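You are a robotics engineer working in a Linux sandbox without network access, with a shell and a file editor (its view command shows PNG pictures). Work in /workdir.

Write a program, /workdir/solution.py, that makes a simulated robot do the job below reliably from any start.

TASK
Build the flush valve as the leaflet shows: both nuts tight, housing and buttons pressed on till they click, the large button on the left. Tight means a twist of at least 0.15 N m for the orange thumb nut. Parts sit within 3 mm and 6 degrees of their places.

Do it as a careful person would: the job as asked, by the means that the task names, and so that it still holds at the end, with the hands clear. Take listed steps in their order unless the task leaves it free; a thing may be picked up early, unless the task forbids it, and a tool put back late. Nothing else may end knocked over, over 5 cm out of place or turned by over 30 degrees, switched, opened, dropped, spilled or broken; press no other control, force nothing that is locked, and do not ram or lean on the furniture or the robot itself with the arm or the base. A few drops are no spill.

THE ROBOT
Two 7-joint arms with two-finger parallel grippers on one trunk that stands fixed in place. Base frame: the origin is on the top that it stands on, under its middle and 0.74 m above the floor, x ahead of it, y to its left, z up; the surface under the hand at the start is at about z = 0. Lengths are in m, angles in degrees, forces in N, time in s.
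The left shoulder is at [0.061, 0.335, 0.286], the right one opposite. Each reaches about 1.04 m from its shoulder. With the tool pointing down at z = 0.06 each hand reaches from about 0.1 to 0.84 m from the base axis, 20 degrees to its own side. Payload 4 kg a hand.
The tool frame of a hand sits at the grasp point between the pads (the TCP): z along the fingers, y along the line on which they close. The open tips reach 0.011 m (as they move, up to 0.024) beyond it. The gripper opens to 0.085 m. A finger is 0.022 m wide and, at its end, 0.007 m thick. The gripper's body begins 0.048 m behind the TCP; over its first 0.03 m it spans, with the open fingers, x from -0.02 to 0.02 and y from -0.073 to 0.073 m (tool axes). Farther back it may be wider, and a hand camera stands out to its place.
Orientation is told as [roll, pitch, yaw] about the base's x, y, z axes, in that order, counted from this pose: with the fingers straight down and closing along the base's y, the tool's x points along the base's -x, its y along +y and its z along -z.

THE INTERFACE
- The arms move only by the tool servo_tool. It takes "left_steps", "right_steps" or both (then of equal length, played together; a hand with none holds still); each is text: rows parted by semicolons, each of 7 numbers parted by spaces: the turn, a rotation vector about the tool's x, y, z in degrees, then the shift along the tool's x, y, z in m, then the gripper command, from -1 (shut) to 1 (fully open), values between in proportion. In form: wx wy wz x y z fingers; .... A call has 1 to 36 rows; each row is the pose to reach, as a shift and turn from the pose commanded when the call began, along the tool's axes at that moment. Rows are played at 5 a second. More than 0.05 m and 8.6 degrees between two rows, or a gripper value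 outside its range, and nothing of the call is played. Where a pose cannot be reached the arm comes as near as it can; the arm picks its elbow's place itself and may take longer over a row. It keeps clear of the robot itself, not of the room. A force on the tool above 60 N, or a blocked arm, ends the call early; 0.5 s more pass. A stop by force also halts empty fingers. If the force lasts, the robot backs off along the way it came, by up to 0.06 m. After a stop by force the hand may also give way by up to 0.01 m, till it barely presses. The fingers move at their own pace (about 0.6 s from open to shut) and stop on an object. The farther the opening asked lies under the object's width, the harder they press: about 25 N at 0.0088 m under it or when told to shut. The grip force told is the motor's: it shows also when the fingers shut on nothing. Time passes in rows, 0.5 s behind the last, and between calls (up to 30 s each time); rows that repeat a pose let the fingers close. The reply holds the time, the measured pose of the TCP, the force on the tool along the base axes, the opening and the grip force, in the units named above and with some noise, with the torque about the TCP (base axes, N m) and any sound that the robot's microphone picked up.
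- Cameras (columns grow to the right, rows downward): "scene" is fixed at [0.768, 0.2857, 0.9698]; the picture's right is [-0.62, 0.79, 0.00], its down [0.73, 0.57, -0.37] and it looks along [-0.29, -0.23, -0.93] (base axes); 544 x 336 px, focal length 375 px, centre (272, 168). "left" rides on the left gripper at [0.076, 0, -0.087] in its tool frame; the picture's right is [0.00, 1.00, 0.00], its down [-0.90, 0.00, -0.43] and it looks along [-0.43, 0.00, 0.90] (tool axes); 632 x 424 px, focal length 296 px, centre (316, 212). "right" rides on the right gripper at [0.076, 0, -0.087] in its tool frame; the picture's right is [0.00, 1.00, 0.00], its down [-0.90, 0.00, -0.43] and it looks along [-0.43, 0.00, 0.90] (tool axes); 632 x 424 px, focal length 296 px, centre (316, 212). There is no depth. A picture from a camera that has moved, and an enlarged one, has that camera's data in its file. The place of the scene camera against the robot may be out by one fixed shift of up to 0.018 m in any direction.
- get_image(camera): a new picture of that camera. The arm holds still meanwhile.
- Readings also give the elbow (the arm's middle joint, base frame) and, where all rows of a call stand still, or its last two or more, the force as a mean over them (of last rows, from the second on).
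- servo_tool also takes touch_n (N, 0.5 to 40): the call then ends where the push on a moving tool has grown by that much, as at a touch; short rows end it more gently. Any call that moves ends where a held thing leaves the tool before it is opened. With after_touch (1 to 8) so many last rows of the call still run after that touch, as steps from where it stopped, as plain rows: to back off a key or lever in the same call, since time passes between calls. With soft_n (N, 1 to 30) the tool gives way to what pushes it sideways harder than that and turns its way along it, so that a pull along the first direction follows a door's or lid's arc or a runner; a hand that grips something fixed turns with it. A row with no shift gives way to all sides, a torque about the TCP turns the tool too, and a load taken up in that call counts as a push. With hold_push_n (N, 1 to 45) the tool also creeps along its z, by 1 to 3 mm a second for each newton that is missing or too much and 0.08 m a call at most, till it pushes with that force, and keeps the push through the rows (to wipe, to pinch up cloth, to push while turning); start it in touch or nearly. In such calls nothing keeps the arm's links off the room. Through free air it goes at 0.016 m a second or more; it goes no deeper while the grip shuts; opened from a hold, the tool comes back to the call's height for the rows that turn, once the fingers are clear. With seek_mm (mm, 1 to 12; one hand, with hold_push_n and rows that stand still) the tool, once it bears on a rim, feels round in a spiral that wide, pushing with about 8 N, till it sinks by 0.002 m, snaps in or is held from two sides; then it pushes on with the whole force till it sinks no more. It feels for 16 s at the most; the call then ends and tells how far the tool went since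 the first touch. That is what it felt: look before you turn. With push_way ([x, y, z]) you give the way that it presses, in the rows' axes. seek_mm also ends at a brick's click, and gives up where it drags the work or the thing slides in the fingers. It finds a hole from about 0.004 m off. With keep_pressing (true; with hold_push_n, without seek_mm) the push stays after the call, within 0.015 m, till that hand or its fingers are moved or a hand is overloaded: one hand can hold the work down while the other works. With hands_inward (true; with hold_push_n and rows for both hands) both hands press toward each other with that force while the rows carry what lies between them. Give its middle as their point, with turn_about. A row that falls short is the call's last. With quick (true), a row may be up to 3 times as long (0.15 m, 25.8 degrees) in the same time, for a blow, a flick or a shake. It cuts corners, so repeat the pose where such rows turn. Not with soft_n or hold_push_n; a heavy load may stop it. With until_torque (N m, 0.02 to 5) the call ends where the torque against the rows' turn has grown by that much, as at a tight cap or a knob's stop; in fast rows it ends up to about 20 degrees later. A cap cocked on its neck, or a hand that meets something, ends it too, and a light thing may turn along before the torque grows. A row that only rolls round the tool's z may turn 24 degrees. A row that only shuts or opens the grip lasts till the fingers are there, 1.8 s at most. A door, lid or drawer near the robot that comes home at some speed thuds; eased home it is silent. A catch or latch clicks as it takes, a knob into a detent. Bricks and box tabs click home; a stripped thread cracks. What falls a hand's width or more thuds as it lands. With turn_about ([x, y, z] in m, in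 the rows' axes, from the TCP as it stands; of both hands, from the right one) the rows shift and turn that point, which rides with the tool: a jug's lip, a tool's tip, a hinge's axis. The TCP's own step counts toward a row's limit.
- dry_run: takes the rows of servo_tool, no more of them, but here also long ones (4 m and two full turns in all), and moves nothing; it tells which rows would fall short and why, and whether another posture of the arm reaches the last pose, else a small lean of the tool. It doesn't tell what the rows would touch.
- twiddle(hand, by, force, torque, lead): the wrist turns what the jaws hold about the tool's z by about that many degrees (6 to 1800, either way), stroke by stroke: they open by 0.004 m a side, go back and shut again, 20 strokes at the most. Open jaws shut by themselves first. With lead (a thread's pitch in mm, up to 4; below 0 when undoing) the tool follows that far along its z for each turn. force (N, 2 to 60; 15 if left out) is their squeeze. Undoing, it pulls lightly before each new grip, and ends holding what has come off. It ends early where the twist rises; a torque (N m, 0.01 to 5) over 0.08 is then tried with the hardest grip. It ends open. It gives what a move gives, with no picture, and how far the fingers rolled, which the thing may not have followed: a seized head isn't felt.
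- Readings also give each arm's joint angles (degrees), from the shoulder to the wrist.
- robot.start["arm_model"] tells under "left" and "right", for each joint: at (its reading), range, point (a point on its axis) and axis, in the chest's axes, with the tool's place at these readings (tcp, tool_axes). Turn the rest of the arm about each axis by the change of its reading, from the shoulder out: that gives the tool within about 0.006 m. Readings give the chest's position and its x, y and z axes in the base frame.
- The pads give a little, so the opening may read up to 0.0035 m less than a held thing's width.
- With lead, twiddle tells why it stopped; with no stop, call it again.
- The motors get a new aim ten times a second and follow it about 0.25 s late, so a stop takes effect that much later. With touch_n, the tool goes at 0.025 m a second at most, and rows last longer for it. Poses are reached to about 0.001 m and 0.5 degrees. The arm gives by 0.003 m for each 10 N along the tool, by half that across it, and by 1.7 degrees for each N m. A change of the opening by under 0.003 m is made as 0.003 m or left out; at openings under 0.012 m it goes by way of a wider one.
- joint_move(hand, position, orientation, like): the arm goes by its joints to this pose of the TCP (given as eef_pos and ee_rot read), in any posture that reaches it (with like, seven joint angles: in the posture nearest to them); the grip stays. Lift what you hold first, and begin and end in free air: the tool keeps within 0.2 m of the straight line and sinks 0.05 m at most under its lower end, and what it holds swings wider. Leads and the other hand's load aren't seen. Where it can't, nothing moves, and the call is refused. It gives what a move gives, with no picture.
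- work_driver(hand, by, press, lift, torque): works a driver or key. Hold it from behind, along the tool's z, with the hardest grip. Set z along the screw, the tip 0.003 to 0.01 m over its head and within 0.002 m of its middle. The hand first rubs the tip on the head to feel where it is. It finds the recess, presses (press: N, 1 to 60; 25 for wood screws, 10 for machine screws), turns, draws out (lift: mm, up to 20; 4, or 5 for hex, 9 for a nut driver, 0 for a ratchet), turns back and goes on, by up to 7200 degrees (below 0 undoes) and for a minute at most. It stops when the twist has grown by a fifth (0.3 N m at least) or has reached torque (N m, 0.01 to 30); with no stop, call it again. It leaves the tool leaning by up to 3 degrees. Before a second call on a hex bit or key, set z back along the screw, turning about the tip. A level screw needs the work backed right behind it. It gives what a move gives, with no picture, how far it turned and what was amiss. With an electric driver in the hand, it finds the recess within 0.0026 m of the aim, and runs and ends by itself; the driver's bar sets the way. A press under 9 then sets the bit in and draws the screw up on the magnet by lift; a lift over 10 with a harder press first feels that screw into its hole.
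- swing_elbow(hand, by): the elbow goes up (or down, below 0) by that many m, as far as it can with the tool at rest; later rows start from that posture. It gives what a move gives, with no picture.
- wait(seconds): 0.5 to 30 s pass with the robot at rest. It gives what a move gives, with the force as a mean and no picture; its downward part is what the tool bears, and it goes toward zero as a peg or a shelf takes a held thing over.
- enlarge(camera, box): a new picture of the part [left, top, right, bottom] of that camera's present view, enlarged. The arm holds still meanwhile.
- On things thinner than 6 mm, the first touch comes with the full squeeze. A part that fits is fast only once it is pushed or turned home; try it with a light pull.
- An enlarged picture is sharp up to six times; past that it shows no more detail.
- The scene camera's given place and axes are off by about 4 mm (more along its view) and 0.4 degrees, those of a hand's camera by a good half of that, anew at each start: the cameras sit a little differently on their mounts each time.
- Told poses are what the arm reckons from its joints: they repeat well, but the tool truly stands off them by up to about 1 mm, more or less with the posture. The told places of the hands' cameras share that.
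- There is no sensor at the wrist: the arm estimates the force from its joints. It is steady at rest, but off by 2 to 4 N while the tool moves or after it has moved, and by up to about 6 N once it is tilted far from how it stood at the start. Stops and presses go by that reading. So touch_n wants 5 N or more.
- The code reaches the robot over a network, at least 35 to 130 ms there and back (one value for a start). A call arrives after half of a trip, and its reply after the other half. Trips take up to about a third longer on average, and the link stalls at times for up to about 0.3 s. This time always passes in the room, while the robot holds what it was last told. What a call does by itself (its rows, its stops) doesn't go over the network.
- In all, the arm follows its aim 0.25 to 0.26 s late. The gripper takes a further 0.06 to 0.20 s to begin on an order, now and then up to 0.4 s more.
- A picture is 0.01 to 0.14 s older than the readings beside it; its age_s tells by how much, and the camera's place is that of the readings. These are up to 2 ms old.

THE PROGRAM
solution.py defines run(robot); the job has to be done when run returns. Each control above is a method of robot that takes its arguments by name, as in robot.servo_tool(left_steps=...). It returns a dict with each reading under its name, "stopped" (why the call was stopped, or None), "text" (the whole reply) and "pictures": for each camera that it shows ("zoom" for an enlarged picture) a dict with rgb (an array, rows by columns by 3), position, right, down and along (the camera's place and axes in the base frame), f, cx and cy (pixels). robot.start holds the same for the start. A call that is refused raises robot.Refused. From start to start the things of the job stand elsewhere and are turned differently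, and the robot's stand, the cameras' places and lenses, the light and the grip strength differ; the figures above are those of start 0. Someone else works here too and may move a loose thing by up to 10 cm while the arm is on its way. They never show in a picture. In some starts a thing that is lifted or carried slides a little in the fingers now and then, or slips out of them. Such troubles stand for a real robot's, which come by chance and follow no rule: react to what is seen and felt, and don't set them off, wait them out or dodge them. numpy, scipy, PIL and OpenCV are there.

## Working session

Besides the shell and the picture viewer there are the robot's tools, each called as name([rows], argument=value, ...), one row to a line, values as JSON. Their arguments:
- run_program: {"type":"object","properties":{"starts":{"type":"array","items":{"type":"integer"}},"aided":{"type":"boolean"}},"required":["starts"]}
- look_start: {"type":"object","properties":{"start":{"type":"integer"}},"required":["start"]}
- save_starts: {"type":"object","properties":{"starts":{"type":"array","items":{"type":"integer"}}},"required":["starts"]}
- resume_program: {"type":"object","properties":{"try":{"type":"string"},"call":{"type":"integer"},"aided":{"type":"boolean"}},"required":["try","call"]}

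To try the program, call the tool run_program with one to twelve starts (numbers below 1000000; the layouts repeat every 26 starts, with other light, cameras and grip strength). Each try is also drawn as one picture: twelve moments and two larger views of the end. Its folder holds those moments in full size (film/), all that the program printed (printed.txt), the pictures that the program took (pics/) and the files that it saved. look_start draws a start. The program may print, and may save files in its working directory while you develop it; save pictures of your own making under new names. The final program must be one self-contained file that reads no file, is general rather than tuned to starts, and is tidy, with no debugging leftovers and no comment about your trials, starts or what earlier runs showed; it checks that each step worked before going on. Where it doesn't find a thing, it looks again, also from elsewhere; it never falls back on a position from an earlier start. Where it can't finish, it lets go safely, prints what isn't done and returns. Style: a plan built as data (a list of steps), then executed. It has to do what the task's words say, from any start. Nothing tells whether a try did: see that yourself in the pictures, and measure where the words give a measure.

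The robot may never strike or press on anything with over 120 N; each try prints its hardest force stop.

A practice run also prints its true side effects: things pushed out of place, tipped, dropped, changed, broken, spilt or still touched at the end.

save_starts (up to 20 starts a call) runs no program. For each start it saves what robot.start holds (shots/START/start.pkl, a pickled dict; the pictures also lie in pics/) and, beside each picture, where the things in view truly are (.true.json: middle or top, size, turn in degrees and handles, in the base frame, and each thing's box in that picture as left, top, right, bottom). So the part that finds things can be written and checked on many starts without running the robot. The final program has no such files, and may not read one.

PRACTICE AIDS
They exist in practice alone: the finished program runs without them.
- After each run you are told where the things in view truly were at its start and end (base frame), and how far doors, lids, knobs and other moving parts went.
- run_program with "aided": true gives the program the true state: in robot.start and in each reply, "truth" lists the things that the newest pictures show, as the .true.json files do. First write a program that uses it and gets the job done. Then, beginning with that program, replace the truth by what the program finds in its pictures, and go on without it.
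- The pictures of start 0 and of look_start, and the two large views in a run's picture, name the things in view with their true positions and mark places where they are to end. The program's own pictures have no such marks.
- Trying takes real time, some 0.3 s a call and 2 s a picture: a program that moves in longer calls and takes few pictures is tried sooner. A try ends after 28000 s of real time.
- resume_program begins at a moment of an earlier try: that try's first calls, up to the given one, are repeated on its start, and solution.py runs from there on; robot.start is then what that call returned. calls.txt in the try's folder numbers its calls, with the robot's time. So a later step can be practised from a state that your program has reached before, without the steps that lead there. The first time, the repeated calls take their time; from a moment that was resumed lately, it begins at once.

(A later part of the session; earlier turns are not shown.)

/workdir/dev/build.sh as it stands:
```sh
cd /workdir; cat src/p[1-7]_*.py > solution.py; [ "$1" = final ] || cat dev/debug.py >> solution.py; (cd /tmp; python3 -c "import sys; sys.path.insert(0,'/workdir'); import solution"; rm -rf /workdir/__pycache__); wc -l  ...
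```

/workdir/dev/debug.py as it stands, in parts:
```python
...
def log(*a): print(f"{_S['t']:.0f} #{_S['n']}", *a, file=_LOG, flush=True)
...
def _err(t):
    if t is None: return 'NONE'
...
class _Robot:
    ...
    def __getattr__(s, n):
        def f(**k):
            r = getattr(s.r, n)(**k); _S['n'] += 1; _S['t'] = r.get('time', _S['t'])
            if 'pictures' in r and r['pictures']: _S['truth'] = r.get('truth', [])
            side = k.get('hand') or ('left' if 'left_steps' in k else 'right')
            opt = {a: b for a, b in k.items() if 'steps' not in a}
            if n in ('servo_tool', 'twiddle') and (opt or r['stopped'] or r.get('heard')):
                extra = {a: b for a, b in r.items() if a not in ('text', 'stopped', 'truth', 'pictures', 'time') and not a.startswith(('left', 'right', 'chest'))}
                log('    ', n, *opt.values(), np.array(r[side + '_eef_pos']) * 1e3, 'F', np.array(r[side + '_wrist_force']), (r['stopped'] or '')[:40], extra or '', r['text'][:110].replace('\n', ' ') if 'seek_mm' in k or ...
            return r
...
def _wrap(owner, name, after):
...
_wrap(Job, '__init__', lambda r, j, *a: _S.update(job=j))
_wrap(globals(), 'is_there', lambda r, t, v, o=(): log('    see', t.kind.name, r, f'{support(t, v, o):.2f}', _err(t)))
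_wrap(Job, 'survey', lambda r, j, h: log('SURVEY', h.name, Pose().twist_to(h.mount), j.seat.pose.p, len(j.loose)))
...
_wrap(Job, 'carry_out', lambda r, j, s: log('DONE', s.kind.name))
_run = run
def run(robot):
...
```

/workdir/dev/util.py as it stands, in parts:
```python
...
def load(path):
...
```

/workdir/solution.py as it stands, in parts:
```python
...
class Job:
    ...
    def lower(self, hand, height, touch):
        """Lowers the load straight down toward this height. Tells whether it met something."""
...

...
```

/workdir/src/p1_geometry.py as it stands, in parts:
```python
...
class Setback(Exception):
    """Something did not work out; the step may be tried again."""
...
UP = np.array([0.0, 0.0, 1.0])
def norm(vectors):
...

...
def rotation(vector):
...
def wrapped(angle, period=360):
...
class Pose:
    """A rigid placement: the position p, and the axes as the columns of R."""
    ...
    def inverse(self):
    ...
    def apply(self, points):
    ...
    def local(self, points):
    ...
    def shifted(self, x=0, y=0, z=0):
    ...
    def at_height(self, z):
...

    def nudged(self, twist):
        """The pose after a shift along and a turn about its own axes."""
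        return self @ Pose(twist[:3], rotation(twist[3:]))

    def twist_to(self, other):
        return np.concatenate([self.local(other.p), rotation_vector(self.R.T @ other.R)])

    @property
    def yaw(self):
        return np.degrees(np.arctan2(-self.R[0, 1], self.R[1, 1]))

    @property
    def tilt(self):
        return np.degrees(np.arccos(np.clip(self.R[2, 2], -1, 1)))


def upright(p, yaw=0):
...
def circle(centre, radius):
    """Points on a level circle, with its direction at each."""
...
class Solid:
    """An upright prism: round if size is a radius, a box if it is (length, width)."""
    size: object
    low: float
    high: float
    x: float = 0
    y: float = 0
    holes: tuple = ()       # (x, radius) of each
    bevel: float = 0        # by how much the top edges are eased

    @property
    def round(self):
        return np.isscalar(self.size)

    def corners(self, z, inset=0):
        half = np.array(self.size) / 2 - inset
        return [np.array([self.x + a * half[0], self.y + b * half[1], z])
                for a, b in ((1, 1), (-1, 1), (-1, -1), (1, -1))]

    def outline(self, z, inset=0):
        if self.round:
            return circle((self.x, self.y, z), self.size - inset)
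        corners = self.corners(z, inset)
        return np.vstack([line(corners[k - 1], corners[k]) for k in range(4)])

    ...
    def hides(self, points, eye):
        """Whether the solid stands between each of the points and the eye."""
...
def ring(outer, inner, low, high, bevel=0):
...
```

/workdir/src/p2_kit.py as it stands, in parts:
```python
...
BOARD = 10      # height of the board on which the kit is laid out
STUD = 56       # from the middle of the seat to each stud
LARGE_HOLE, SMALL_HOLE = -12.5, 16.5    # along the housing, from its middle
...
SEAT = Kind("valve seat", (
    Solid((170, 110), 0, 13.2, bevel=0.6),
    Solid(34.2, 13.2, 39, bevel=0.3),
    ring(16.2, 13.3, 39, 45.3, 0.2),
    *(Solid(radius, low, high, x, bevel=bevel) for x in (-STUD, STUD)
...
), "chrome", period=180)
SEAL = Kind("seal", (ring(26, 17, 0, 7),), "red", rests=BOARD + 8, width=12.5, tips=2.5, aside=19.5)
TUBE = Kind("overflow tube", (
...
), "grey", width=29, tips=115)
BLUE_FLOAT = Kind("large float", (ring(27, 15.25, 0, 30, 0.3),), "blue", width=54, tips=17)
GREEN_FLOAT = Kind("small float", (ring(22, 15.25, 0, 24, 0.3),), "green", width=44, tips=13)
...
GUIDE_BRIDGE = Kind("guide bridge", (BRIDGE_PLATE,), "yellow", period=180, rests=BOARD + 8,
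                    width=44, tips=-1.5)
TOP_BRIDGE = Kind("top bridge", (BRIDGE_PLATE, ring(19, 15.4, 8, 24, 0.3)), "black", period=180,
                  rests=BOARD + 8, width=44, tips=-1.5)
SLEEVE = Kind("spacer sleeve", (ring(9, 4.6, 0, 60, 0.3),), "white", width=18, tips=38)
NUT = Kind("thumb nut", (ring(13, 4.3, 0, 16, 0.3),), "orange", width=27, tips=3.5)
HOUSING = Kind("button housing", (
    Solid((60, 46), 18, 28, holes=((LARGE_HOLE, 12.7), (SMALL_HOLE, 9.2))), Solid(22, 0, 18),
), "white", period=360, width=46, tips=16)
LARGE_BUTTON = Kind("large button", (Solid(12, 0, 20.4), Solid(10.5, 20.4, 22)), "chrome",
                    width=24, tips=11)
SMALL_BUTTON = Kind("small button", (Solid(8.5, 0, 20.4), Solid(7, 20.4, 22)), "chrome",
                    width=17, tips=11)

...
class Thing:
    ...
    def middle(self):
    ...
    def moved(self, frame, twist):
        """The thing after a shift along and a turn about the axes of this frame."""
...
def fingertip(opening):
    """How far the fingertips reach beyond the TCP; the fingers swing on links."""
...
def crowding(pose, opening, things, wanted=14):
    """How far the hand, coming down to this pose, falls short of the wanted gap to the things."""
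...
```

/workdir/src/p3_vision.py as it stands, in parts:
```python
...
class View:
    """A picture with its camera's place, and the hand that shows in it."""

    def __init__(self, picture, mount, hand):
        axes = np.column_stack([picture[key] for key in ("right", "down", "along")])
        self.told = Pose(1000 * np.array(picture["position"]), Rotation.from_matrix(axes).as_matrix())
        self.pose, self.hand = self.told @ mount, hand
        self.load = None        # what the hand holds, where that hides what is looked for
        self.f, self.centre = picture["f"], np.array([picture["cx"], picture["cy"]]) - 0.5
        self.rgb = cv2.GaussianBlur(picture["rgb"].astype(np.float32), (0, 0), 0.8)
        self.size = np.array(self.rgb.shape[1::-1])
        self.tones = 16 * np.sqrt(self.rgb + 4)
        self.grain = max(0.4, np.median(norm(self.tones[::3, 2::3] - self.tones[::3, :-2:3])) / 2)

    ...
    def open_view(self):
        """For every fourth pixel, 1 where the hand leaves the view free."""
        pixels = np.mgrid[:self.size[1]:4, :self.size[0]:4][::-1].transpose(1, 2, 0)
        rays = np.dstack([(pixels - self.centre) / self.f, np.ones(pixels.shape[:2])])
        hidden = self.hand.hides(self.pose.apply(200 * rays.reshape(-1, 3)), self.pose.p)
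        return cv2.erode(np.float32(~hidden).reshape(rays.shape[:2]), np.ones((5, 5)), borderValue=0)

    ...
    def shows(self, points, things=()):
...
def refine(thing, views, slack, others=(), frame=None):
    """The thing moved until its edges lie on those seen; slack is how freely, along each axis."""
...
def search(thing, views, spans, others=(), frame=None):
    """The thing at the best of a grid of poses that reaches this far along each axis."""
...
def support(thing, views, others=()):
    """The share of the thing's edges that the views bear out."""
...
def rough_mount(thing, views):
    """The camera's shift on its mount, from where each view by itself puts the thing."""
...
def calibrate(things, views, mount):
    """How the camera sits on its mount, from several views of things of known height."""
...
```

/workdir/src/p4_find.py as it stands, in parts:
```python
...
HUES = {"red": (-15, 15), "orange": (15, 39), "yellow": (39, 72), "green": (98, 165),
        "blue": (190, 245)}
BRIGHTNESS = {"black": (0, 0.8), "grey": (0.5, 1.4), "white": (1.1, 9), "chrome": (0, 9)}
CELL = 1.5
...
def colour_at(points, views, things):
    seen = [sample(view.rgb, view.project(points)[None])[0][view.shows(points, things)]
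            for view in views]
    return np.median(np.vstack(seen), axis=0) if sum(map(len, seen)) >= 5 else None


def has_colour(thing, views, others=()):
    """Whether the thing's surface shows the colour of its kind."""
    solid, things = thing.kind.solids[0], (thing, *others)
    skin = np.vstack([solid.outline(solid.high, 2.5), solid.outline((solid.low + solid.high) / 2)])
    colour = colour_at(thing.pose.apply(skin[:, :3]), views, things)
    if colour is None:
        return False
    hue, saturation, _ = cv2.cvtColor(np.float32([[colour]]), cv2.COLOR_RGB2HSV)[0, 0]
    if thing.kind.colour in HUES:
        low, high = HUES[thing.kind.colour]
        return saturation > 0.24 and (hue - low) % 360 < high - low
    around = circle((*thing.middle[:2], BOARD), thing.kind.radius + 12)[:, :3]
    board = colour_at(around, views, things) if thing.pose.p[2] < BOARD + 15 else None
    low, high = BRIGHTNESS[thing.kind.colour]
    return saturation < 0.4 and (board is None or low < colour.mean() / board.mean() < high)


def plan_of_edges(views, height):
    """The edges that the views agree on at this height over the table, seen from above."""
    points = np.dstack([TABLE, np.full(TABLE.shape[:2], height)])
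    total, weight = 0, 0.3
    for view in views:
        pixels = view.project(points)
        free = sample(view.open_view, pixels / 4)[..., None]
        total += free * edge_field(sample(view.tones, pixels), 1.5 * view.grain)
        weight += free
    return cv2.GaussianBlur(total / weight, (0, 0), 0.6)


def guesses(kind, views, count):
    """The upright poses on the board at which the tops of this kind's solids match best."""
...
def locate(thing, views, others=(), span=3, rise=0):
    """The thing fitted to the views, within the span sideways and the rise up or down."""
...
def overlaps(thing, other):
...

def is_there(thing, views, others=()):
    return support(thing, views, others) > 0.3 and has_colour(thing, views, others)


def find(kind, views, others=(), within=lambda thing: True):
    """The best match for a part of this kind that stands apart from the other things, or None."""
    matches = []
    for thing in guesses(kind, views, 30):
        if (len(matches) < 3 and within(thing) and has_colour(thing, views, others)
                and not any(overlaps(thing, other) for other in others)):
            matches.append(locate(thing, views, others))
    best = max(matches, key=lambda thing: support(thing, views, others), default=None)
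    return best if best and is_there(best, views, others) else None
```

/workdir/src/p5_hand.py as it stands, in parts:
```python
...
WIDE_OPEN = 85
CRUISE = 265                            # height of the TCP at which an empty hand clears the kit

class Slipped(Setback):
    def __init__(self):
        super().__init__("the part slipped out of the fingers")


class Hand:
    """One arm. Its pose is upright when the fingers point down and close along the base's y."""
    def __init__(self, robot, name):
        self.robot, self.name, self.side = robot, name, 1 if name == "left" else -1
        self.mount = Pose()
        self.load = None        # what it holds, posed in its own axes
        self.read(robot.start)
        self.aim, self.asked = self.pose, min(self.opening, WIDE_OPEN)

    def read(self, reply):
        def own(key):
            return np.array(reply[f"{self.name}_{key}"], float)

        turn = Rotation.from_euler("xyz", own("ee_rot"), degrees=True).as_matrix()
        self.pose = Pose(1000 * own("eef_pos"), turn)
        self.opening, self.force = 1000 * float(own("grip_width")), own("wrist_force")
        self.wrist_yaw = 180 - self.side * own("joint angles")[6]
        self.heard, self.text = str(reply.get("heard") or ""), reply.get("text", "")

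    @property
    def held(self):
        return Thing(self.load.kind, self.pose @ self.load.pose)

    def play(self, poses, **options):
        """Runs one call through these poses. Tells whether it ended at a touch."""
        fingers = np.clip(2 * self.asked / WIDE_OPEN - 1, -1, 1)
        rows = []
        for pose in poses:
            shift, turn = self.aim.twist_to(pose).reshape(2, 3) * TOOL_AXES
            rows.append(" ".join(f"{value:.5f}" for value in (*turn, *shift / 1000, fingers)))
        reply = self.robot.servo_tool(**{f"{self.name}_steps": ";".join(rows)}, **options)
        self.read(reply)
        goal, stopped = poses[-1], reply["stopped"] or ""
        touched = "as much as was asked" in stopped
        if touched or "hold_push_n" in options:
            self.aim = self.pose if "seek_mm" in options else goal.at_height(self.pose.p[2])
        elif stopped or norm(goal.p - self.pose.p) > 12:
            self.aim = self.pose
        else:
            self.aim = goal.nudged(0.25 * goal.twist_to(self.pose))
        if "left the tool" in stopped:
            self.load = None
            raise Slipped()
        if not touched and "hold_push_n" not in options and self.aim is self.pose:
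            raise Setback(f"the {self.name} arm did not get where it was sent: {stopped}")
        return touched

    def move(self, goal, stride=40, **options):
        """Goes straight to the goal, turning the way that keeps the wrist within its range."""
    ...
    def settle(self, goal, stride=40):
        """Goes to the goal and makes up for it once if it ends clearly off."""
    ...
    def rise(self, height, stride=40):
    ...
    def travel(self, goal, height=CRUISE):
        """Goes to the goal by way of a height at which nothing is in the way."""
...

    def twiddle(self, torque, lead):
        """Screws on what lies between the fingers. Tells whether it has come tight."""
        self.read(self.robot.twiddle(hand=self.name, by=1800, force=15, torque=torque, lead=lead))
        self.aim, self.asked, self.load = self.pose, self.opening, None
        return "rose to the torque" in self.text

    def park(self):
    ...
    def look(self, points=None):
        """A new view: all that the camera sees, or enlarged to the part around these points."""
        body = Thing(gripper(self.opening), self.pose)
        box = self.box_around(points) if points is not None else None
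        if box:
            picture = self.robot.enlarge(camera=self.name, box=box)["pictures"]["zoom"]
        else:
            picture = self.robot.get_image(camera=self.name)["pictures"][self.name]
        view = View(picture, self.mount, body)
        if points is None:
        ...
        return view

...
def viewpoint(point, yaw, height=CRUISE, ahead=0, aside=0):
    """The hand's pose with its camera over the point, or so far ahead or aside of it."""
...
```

View /tmp/a.png

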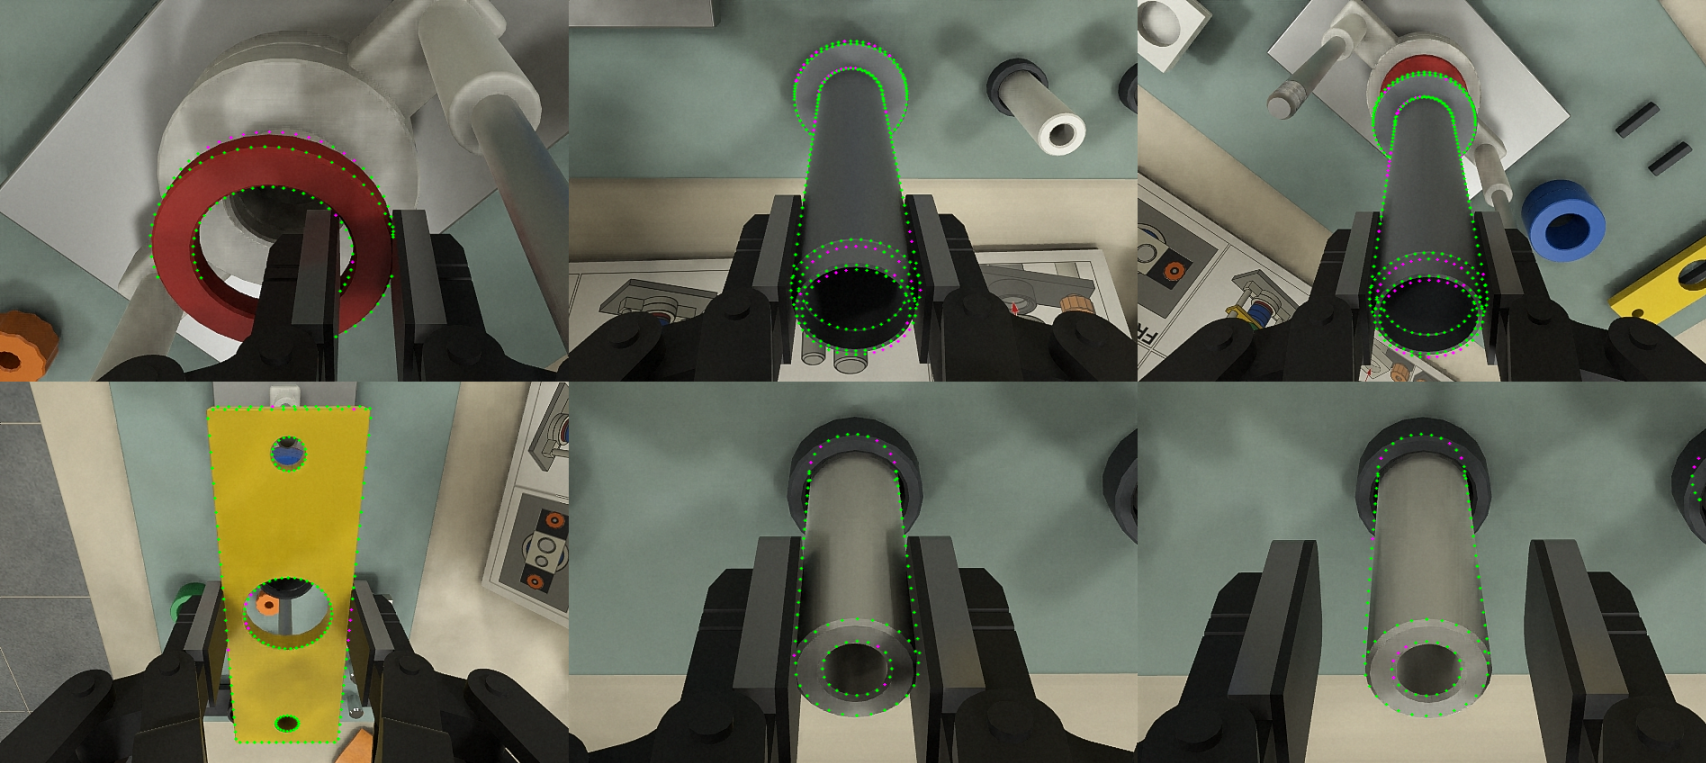

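```bash
cd /workdir/src; python3 - <<'EOF'
def sub(f,*pairs):
    s=open(f).read()
    for a,b in pairs:
        assert a in s,(f,a); s=s.replace(a,b)
    open(f,'w').write(s)
sub('p1_geometry.py',('''are eased
''','''are eased
    cap: bool = False       # the top of a taper, whose sides show no edges
'''),('''        if self.round:
            centre = np''','''        if self.cap:
            return np.zeros((0, 6))
        if self.round:
            centre = np'''))
sub('p2_kit.py',('''    *(Solid(radius, low, high, x, bevel=bevel) for x in (-STUD, STUD)
      for radius, low, high, bevel in ((7.2, 31, 88, 0.3), (4, 88, 176, 0.1), (3, 176, 178, 0))),
''','''    *(solid for x in (-STUD, STUD) for solid in (
        Solid(7.2, 31, 88, x, bevel=0.3), Solid(4, 88, 176.5, x), Solid(3, 176.5, 178, x, cap=True))),
'''),('ring(26, 17, 0, 7),)','ring(26, 17, 0, 7, 0.4),)'),
('ring(25.8, 14.5, 17, 21, 0.3), ring(14.5, 11.5, 21, 143), ring(12.7, 11.5, 143, 149),','''Solid(25.8, 17, 21, bevel=0.3), Solid(14.5, 21, 143.5),
    Solid(12.7, 143.5, 149, holes=((0, 11.5),), cap=True),'''),
('Solid(10.5, 20.4, 22)), "chrome",\n                    width','Solid(10.5, 20.4, 22, cap=True)),\n                    "chrome", width'),
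('Solid(7, 20.4, 22)), "chrome",\n                    width','Solid(7, 20.4, 22, cap=True)),\n                    "chrome", width'))
sub('p3_vision.py',('def __init__(self, picture, mount, hand):','def __init__(self, picture, mount, hand, load=None):'),
('''        self.pose, self.hand = self.told @ mount, hand
        self.load = None        # what the hand holds, where that hides what is looked for
''','''        self.pose, self.hand, self.load = self.told @ mount, hand, load
'''),('"""A picture with its camera\'s place, and the hand that shows in it."""','"""A picture with its camera\'s place, and the hand and load that hide some of it."""'),
('''        hidden = self.hand.hides(self.pose.apply(200 * rays.reshape(-1, 3)), self.pose.p)
        return cv2.erode(np.float32(~hidden).reshape(rays.shape[:2]), np.ones((5, 5)), borderValue=0)''','''        shown = self.shows(self.pose.apply(300 * rays))
        return cv2.erode(np.float32(shown), np.ones((5, 5)), borderValue=0)'''))
s=open('p4_find.py').read()
a=s.index('def has_colour'); b=s.index('def plan_of_edges')
s=s[:a]+'''def surface_colour(thing, views, others):
    solid = thing.kind.solids[0]
    skin = np.vstack([solid.outline(solid.high, 2.5), solid.outline((solid.low + solid.high) / 2)])
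    return colour_at(thing.pose.apply(skin[:, :3]), views, (thing, *others))


def has_hue(thing, views, others):
    """Whether the thing's surface shows the hue of its kind, or none if that has none."""
    colour = surface_colour(thing, views, others)
    hue, saturation, _ = cv2.cvtColor(np.float32([[colour]]), cv2.COLOR_RGB2HSV)[0, 0]
    if thing.kind.colour not in HUES:
        return saturation < 0.5
    low, high = HUES[thing.kind.colour]
    return saturation > 0.24 and (hue - low) % 360 < high - low


def has_shade(thing, views, others):
    """Whether the thing is as light or dark against the board around it as its kind is."""
    low, high = SHADES.get(thing.kind.colour, (0, np.inf))
    around = circle((*thing.middle[:2], BOARD), thing.kind.radius + 12)[:, :3]
    board = colour_at(around, views, (thing, *others)).mean()
    return low * board < surface_colour(thing, views, others).mean() < high * board


'''+s[b:]
open('p4_find.py','w').write(s)
sub('p4_find.py',('BRIGHTNESS = {"black": (0, 0.8), "grey": (0.5, 1.4), "white": (1.1, 9), "chrome": (0, 9)}','SHADES = {"black": (0, 0.85), "grey": (0.4, 1.4), "white": (1.05, np.inf)}'),
('if sum(map(len, seen)) >= 5 else None','if sum(map(len, seen)) else np.full(3, 128.0)'),
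('''def is_there(thing, views, others=()):
    return support(thing, views, others) > 0.3 and has_colour(thing, views, others)''','''def is_there(thing, views, others, enough=0.45):
    return support(thing, views, others) > enough and has_hue(thing, views, others)'''),
('''within(thing) and has_colour(thing, views, others)
                and not any(overlaps(thing, other) for other in others)):''','''within(thing) and not any(overlaps(thing, other) for other in others)
                and has_hue(thing, views, others) and has_shade(thing, views, others)):'''),
('is_there(best, views, others) else','is_there(best, views, others, 0.3) else'))
sub('p5_hand.py',('''class Slipped(Setback):
    def __init__(self):
        super().__init__("the part slipped out of the fingers")


''',''),('raise Slipped()','raise Setback("the part slipped out of the fingers")'),
('view = View(picture, self.mount, body)','view = View(picture, self.mount, body, self.held)'),
('''        self.heard, self.text = str(reply.get("heard") or ""), reply.get("text", "")
''','''        self.clicked |= "snap" in str(reply.get("heard"))
'''),('''        self.read(robot.start)
''','''        self.clicked = False    # whether a snap was heard since it took hold
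        self.read(robot.start)
'''),('''        self.read(self.robot.twiddle(hand=self.name, by=1800, force=15, torque=torque, lead=lead))
''','''        reply = self.robot.twiddle(hand=self.name, by=1800, force=15, torque=torque, lead=lead)
        self.read(reply)
'''),('in self.text','in reply["text"]'),('return Thing(self.load.kind, self.pose @ self.load.pose)','return self.load and Thing(self.load.kind, self.pose @ self.load.pose)'),
('''        self.opening, self.force = 1000 * float(own("grip_width")), own("wrist_force")
''','''        self.opening = 1000 * float(own("grip_width"))
'''),
('''    def twiddle(''','''    def lower(self, height, touch):
        """Lowers the load's foot toward this height over the board, till it meets this force."""
        return self.move(self.aim.at_height(self.pose.p[2] + height - self.height), 4, touch_n=touch)

    def release(self):
        """Lets go of the load, if any, and rises clear."""
        if self.load or self.asked < self.opening - 3:
            self.load = None
            self.grip(self.opening + 7)
        if self.aim.p[2] < CRUISE:
            self.move(self.aim.shifted(z=25), stride=10)
        self.rise(CRUISE)

    def twiddle('''),
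('''    def play(self''','''    @property
    def height(self):
        """That of the load's foot over the board."""
        return self.held.pose.p[2] - BOARD

    def play(self'''))
EOF
cat > p7_job.py <<'EOF'
# ---------------------------------------------------------------- the job

YAWS = np.arange(60, 301, 7.5)      # of a hand, well within the range of either wrist


def without(things, *left_out):
    return [thing for thing in things if thing not in left_out]


def roomiest(poses, opening, things, yaw):
    """Of these poses of a hand, the one with the most room around it, and then nearest this yaw."""
    return min(poses, key=lambda pose: crowding(pose, opening, things) + abs(pose.yaw % 360 - yaw) / 100
               + max(abs(pose.yaw % 360 - 180) - 122, 0))


def grips(part):
    """The poses in which a hand can hold the part."""
    kind = part.kind
    grasped = part.pose.apply(UP * kind.tips)
    centre = (*grasped[:2], max(grasped[2], BOARD + 2) + fingertip(kind.width))
    yaws = part.pose.yaw + np.array([0, 180]) if kind.period else YAWS
    return [upright(centre, yaw) @ Pose((0, kind.aside, 0)) for yaw in yaws]


def as_gripped(hand, part):
    """The part in the hand's axes, as the pads have centred and squared it."""
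    kind, pose = part.kind, hand.pose.inverse() @ part.pose
    lean = np.degrees(np.arcsin(pose.R[0, 2]))
    turn = 180 * round(pose.yaw / 180) if kind.period else 0
    return Thing(kind, Pose((pose.p[0], -kind.aside, pose.p[2]),
                            rotation([0, lean, 0]) @ rotation(UP * turn)))


def holding(hand, place, yaw):
    """The hand's pose, as near this yaw as the load's shape allows, with the load at this place."""
    yaw, period = yaw + hand.load.pose.yaw, hand.load.kind.period
    yaw += wrapped(place.yaw - yaw, period) if period else 0
    return upright(place.p, yaw) @ hand.load.pose.inverse()


class Job:
    def __init__(self, robot):
        self.setbacks = Setback, robot.Refused
        self.left, self.right = self.hands = Hand(robot, "left"), Hand(robot, "right")
        self.seat = None
        self.loose = []     # the parts that lie on the board
        self.fitted = {}    # for each finished step, its part
        self.vacated = []   # the places where parts lay, and their holders may still stand

    @property
    def valve(self):
        return [self.seat, *self.fitted.values()]

    @property
    def things(self):
        return self.valve + self.loose

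    def call_on(self, hand):
        """The hand, once the other one is out of its way."""
        without(self.hands, hand)[0].park()
        return hand

    def hand_for(self, point):
        beside = point[1] - self.seat.pose.p[1]
        if abs(beside) < STUD + 20:
            return self.call_on(min(self.hands, key=lambda hand: norm(hand.pose.p - point)))
        return self.call_on(self.left if beside > 0 else self.right)

    def host(self, step):
        return next(thing for thing in self.valve if thing.kind is step.host)

    def place(self, step, height):
        """The pose of the step's part at this height on its way home."""
        host = self.host(step).pose
        spot = host.apply((step.x, 0, BOARD + step.entry - host.p[2]))
        yaw = self.seat.pose.yaw + wrapped(host.yaw - self.seat.pose.yaw, 180)
        return upright((*spot[:2], BOARD + height), yaw)

    def carrying_height(self, hand):
        """The height of the TCP at which the load passes over everything."""
        top = max(thing.outline[:, 2].max() for thing in self.things)
        return max(top + 20 + hand.pose.p[2] - hand.held.pose.p[2], 235)

    # ------------------------------------------------------------ looking round

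    def survey(self, hand):
        """Finds the seat and the parts on this hand's side, and sets its camera right by them."""
        self.call_on(hand).asked = WIDE_OPEN
        for x, y in ((560, 100), (560, -100), (560, 300), (680, 100), (450, 100)):
            hand.travel(viewpoint((x, y * hand.side), 180, 350))
            views = [hand.look()]
            if seat := find(SEAT, views):
                break
        else:
            raise Setback("the valve seat was not found")
        self.seat = seat = Thing(SEAT, upright(seat.pose.p, seat.pose.yaw % 180))
        for yaw, ahead in ((90, 0), (180, 100), (270, 0))[::hand.side]:
            hand.move(viewpoint(seat.pose.p, yaw, 285, ahead))
            views.append(hand.look(seat.hull))
        hand.mount = calibrate([seat], views, rough_mount(seat, views))
        for x, y, yaw in ((0, 200, 180 + 90 * hand.side), (70, 290, 180), (70, 150, 180)):
            hand.move(viewpoint(seat.pose.p + (x, y * hand.side, 0), yaw))
            views.append(hand.look())
        parts, known = [], [thing.kind for thing in self.loose]
        for kind in sorted((step.kind for step in PLAN), key=lambda kind: -kind.radius):
            if kind in known:
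                known.remove(kind)
            elif part := find(kind, views[-3:], self.things + parts,
                              lambda thing: (thing.middle - seat.middle)[1] * hand.side > 0):
                parts.append(part)
        hand.mount = calibrate([seat, *parts], views, hand.mount)
        self.loose += parts

    def hunt(self, kind, near):
        """Looks for a part that is not where it was: first near that place, then all round."""
        seat = self.seat.pose.p
        for place in (near, *(seat + (x, y, 0) for x in (0, 130) for y in (-220, 0, 220))):
            hand, views = self.hand_for(place), []
            hand.asked = WIDE_OPEN
            for ahead, aside in ((100, 50), (40, -50)):
                hand.travel(viewpoint(place, 180, CRUISE + 20, ahead, aside))
                views.append(hand.look())
            if part := find(kind, views, self.things):
                self.loose.append(locate(part, views, self.things, 3, kind.rests - BOARD + 0.5))
                return self.loose[-1]
        raise Setback(f"the {kind.name} was not found")

    def move_valve(self, pose):
        change = pose @ self.seat.pose.inverse()
        for thing in self.valve:
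            thing.pose = change @ thing.pose

    def follow_seat(self, views):
        """Updates the valve's place from these views. Tells whether they show it."""
        others = without(self.things, self.seat)
        seat = locate(self.seat, views, others, span=4)
        if support(seat, views, others) < 0.4:
            return False
        self.move_valve(seat.pose)
        return True

    def regain_seat(self, hand, height):
        """Finds the valve again after it has been moved."""
        was = self.seat.pose
        for aside in (80, -80):
            hand.travel(viewpoint(was.p, 180, height + 40, 60, aside), height)
            views = [hand.look()]
            for guess in guesses(SEAT, views, 3):
                self.move_valve(upright(guess.pose.p, was.yaw + wrapped(guess.pose.yaw - was.yaw, 180)))
                if self.follow_seat(views):
                    return
        self.move_valve(was)
        raise Setback("the valve was not found")

    def regard_load(self, hand, view):
        """Updates how the part sits in the fingers, if it has slid."""
        held, others, view.load = hand.held, self.valve, None
        seen = search(held, [view], (6, 0, 6, 0, 10, 0), others, hand.pose)
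        seen = refine(seen, [view], (1, 0.5, 1, 0.5, 1, 0.5 * bool(held.kind.period)), others, hand.pose)
        if not is_there(seen, [view], others, 0.35):
            raise Setback(f"the {held.kind.name} does not show between the fingers")
        if support(seen, [view], others) > support(held, [view], others) + 0.25:
            hand.load = Thing(held.kind, hand.pose.inverse() @ seen.pose)
        view.load = hand.held
        return seen

    def inspect(self, hand, step):
        """The step's part as it is seen at its place or on the way there, or None."""
        home, high = (Thing(step.kind, self.place(step, z)) for z in (step.home, step.entry))
        hand.asked, views = WIDE_OPEN, []
        for yaw in (150, 210):
            hand.travel(viewpoint(home.pose.p, yaw, CRUISE, 110))
            views.append(hand.look(np.vstack([home.hull, high.hull])))
        for height in np.arange(step.home, step.entry + 8, 10):
            part = search(Thing(step.kind, self.place(step, height)), views, (3, 3, 6, 0, 0, 0), self.valve)
            part = refine(part, views, (2, 2, 3, 1, 1, 2 * bool(step.kind.period)), self.valve)
            if is_there(part, views, self.valve):
                return part
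        return None

    # ------------------------------------------------------------ taking and leaving a part

    def take_hold(self, hand, part):
        """Grips the part, looking again at each stage of the way. Tells whether it was there."""
        kind, others, views = part.kind, without(self.things, part), []
        hand.asked = opening = kind.width + (9 if kind.aside else 16)
        yaw = roomiest(grips(part), opening, others, 180).yaw

        def grip():
            return min(grips(part), key=lambda pose: abs(wrapped(pose.yaw - yaw)))

        def still_there(span, rise):
            views.append(hand.look(part.hull))
            seen = locate(part, views[-1:], others, span)
            if norm(seen.pose.p - part.pose.p) > span - 1 or not is_there(seen, views[-1:], others):
                return False
            part.pose = locate(seen, views, others, 0, rise).pose
            return True

        hand.travel(viewpoint(part.middle, yaw))
        if not still_there(8, 0):
            return False
        hand.travel(grip().at_height(part.pose.p[2] + kind.height + fingertip(opening) + 25))
        if not still_there(3.5, 0.5):
            return False
        hand.move(grip().at_height(hand.aim.p[2] - 15))
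        if hand.move(grip(), stride=8, touch_n=10):
            raise Setback(f"the fingers met something at the {kind.name}")
        if not still_there(3.5, 0.5):
            return False
        hand.grip(0)
        if abs(hand.opening - kind.width) > 3.5:
            raise Setback(f"the fingers did not close on the {kind.name}")
        hand.load, hand.clicked = as_gripped(hand, part), False
        return True

    def lay_down(self, hand):
        """Stands the load on the freest spot of the board."""
        taken = np.vstack([thing.outline for thing in self.things + self.vacated])[:, :2]
        spots = self.seat.pose.p + list(product(range(-90, 111, 20), range(-280, 281, 20), [0]))
        spot = max(spots[(spots - self.seat.pose.p)[:, 1] * hand.side >= 0],
                   key=lambda spot: norm(taken - spot[:2]).min())
        place = upright(spot, self.seat.pose.yaw)
        goal = roomiest([holding(hand, place, yaw) for yaw in YAWS], hand.opening + 8, self.things, 180)
        hand.travel(goal.shifted(z=20), self.carrying_height(hand))
        hand.lower(-5, 7)
        part = Thing(hand.load.kind, upright((*hand.held.pose.p[:2], BOARD), hand.held.pose.yaw))
        self.loose.append(part)
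        hand.release()

    # ------------------------------------------------------------ fitting a part

    def line_up(self, hand, step):
        """Brings the load just over what it goes onto."""
        host, height = self.host(step), self.carrying_height(hand)
        for _ in range(3):
            lowest = self.place(step, max(step.home, step.let_go))
            yaw = roomiest([holding(hand, lowest, yaw) for yaw in YAWS], step.kind.width + 8,
                           self.valve, hand.pose.yaw % 360).yaw
            hand.travel(viewpoint(lowest.p, yaw, height, aside=60 * (step.kind.radius > 50)), height)
            views = [hand.look(np.vstack([self.seat.hull, host.hull]))]
            if self.follow_seat(views):
                break
            self.regain_seat(hand, height)
        else:
            raise Setback("the valve does not show clearly")
        hand.travel(holding(hand, self.place(step, step.entry + 18), yaw), height)
        mouth = self.place(step, step.entry).apply(circle((0, 0, 0), 40)[:, :3])
        views.append(hand.look(np.vstack([hand.held.hull, mouth])))
        self.regard_load(hand, views[-1])
        views[0].load = Thing(step.kind, views[0].hand.pose @ hand.load.pose)
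        if host is self.seat:
            self.follow_seat(views)
        else:
            host.pose = locate(host, views, without(self.valve, host), 2, 0.5).pose
        hand.settle(holding(hand, self.place(step, step.entry + 3), yaw))

    def enter(self, hand, step):
        """Starts the load onto its host, feeling for the way if it catches."""
        inside = max(step.entry - step.lead_in, step.let_go)
        for attempt in range(3):
            if attempt or hand.height > inside + 1 or self.off_axis(hand.held, step) > 4:
                self.line_up(hand, step)
                hand.lower(inside - 2, 7)
            if hand.height > inside + 1:
                hand.lower(inside - 2, 6)
            if hand.height > inside + 1:
                hand.play([hand.aim] * 2, hold_push_n=9, seek_mm=3 + attempt)
            if hand.height < inside + 1:
                return
        raise Setback(f"the {step.kind.name} does not go on")

    def off_axis(self, part, step):
        return norm((part.pose.p - self.place(step, 0).p)[:2])

    def slide_on(self, hand, step):
        """Lowers the part till it rests, or as far as the hand can follow it."""
        end = step.let_go or step.home
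        for touch in (8, 10, 12):
            if step.let_go and hand.height < end + 1:
                return
            hand.lower(step.let_go or end - 5, touch)
            if hand.height < end + 1.5:
                return
        raise Setback(f"the {step.kind.name} sticks on its way down")

    def screw_on(self, hand, step):
        hand.lower(step.home, 6)
        home = hand.pose.p[2] - hand.height + step.home
        for _ in range(6):
            if hand.twiddle(TIGHT, THREAD_PITCH) and hand.pose.p[2] < home + 2.5:
                return
            level = max(hand.pose.p[2], home)
            hand.move(upright(self.place(step, level - BOARD).p, hand.pose.yaw))
        raise Setback("the nut does not come tight")

    def press_on(self, hand, step):
        for force in (14, 14):
            if not hand.clicked:
                hand.lower(step.home - 6, force)
        if not hand.clicked:
            raise Setback(f"the {step.kind.name} does not click")

    # ------------------------------------------------------------ running the plan

    def next_part(self, step, near):
        """The part for this step: the one already on its way home, or a loose one."""
        if near is not None:
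            place = self.place(step, step.home).p
            if norm((near - place)[:2]) < 40 and (part := self.inspect(self.hand_for(near), step)):
                return part
            return self.hunt(step.kind, near)
        return min((thing for thing in self.loose if thing.kind is step.kind), default=None,
                   key=lambda thing: norm(thing.pose.p - self.seat.pose.p)
                   ) or self.hunt(step.kind, self.seat.pose.p)

    def is_home(self, part, step):
        return (self.off_axis(part, step) < 2.8 and part.pose.tilt < 5
                and -4 < part.pose.p[2] - BOARD - step.home < 2)

    def fit(self, hand, part, step):
        """Takes the part and brings it home. Returns it as it is seen there."""
        loose = part in self.loose
        self.loose = without(self.loose, part)
        if not self.take_hold(hand, part):
            raise Setback(f"the {step.kind.name} is not where it was")
        if loose:
            self.vacated.append(part)
            hand.move(hand.aim.shifted(z=25), stride=10)
            self.regard_load(hand, hand.look(hand.held.hull))
        self.enter(hand, step)
        getattr(self, step.action)(hand, step)
        hand.release()
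        part = self.inspect(hand, step)
        if not (part and self.is_home(part, step)):
            raise Setback(f"the {step.kind.name} does not sit at its place")
        return part

    def carry_out(self, step):
        near = None     # where the part was last had, if it has got away
        for _ in range(ATTEMPTS):
            part = self.next_part(step, near)
            if step.action == "slide_on" and self.is_home(part, step):
                break
            hand = self.hand_for(part.pose.p)
            try:
                part = self.fit(hand, part, step)
                break
            except self.setbacks as setback:
                print(f"Trying again: {setback}.")
                near = self.clear(hand)
        else:
            raise Setback(f"the {step.kind.name} could not be fitted")
        self.fitted[step] = part

    def clear(self, hand):
        """Frees the hand after a setback. Returns where its part is to be looked for, if lost."""
        if hand.load:
            self.lay_down(hand)
            return None
        hand.release()
        return hand.pose.p


def run(robot):
    job = Job(robot)
    try:
        job.survey(job.left)
        job.survey(job.right)
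        for step in PLAN:
            job.carry_out(step)
        print("The valve is built.")
    except job.setbacks as setback:
        missing = [step.kind.name for step in PLAN if step not in job.fitted]
        print(f"Stopped: {setback}. Not fitted: {', '.join(missing)}.")
    for hand in job.hands:
        hand.park()
EOF
cat > p6_plan.py <<'EOF'
# ---------------------------------------------------------------- the plan

@dataclass(frozen=True, eq=False)
class Step:
    """One part to fit. Heights are those of its foot over the board."""
    kind: Kind
    action: str         # the method of Job that brings it home
    host: Kind          # what it goes onto
    entry: float        # the height at which it meets that
    home: float         # the height at which it belongs
    x: float = 0        # along the host
    lead_in: float = 8  # how far below the entry it is surely on
    let_go: float = 0   # where the hand can follow it no farther, so that it slides the rest


# The seat's x runs from left to right for someone who faces the leaflet.
PLAN = [
    Step(SEAL, "slide_on", SEAT, entry=45.3, home=40, let_go=43),
    Step(TUBE, "slide_on", SEAT, entry=45.3, home=29),
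    Step(BLUE_FLOAT, "slide_on", TUBE, entry=178, home=51, let_go=98),
    Step(GUIDE_BRIDGE, "slide_on", SEAT, entry=178, home=88, let_go=115),
    Step(SLEEVE, "slide_on", SEAT, entry=178, home=96, x=-STUD),
    Step(SLEEVE, "slide_on", SEAT, entry=178, home=96, x=STUD),
    Step(GREEN_FLOAT, "slide_on", TUBE, entry=178, home=96, let_go=100),
    Step(TOP_BRIDGE, "slide_on", SEAT, entry=178, home=156),
    Step(NUT, "screw_on", SEAT, entry=178, home=164, x=STUD, lead_in=4),
    Step(NUT, "screw_on", SEAT, entry=178, home=164, x=-STUD, lead_in=4),
    Step(HOUSING, "press_on", TOP_BRIDGE, entry=180, home=164, lead_in=5),
    Step(LARGE_BUTTON, "press_on", HOUSING, entry=192, home=185, x=LARGE_HOLE, lead_in=3),
    Step(SMALL_BUTTON, "press_on", HOUSING, entry=192, home=185, x=SMALL_HOLE, lead_in=3),
]
TIGHT = 0.28        # N m, with a margin over the 0.15 that is asked
THREAD_PITCH = 1.25
ATTEMPTS = 6        # for each step


EOF
cd ../dev; python3 - <<'EOF'
s=open('debug.py').read()
a=s.index("_wrap(globals(), 'is_there'"); b=s.index('_run = run')
s=s[:a]+'''_wrap(globals(), 'is_there', lambda r, t, v, o, e=0: log('    see', t.kind.name, r, f'{support(t, v, o):.2f}', _err(t)))
_wrap(Job, 'survey', lambda r, j, h: log('SURVEY', h.name, Pose().twist_to(h.mount), j.seat.pose.p, len(j.loose)))
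_wrap(Job, 'follow_seat', lambda r, j, v: log('    seat', r, f'{support(j.seat, v, without(j.things, j.seat)):.2f}', j.seat.pose.p, f'{j.seat.pose.yaw:.2f}'))
_wrap(Job, 'regard_load', lambda r, j, h, v: log('  load', r.kind.name, h.load.pose.p, f'{h.load.pose.tilt:.1f}', 'seen-est', h.load.pose.twist_to(h.pose.inverse() @ r.pose), f'w {h.opening:.1f}'))
_wrap(globals(), 'as_gripped', lambda r, h, p: log('  grip', p.kind.name, f'yaw {h.pose.yaw:.0f}', h.pose.local(p.pose.p)))
_wrap(Job, 'line_up', lambda r, j, h, s: log('  lined', f'yaw {h.pose.yaw:.0f}', j.place(s, 0).p[:2], 'off', (h.held.pose.p - j.place(s, 0).p)[:2]))
_wrap(Hand, 'lower', lambda r, h, z, t: log('  lower', h.load.kind.name, f'to {z:.1f} got {h.height:.1f}', r))
_wrap(Job, 'inspect', lambda r, j, h, s: log('  inspect', s.kind.name, r and j.place(s, s.home).twist_to(r.pose)))
_wrap(Job, 'fit', lambda r, j, h, p, s: log('DONE', s.kind.name))
'''+s[b:]
s=s.replace("if a not in ('text', 'stopped', 'truth', 'pictures', 'time') and not a.startswith(('left', 'right', 'chest'))","if a not in ('text', 'truth', 'pictures', 'time') and not a.startswith(('left', 'right', 'chest', 'stopped'))").replace("(r['stopped'] or '')[:40]","(r['stopped'] or '').split(': ')[-1][:30]")
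open('debug.py','w').write(s)
EOF
sh build.sh
```

```text
1231 solution.py
```

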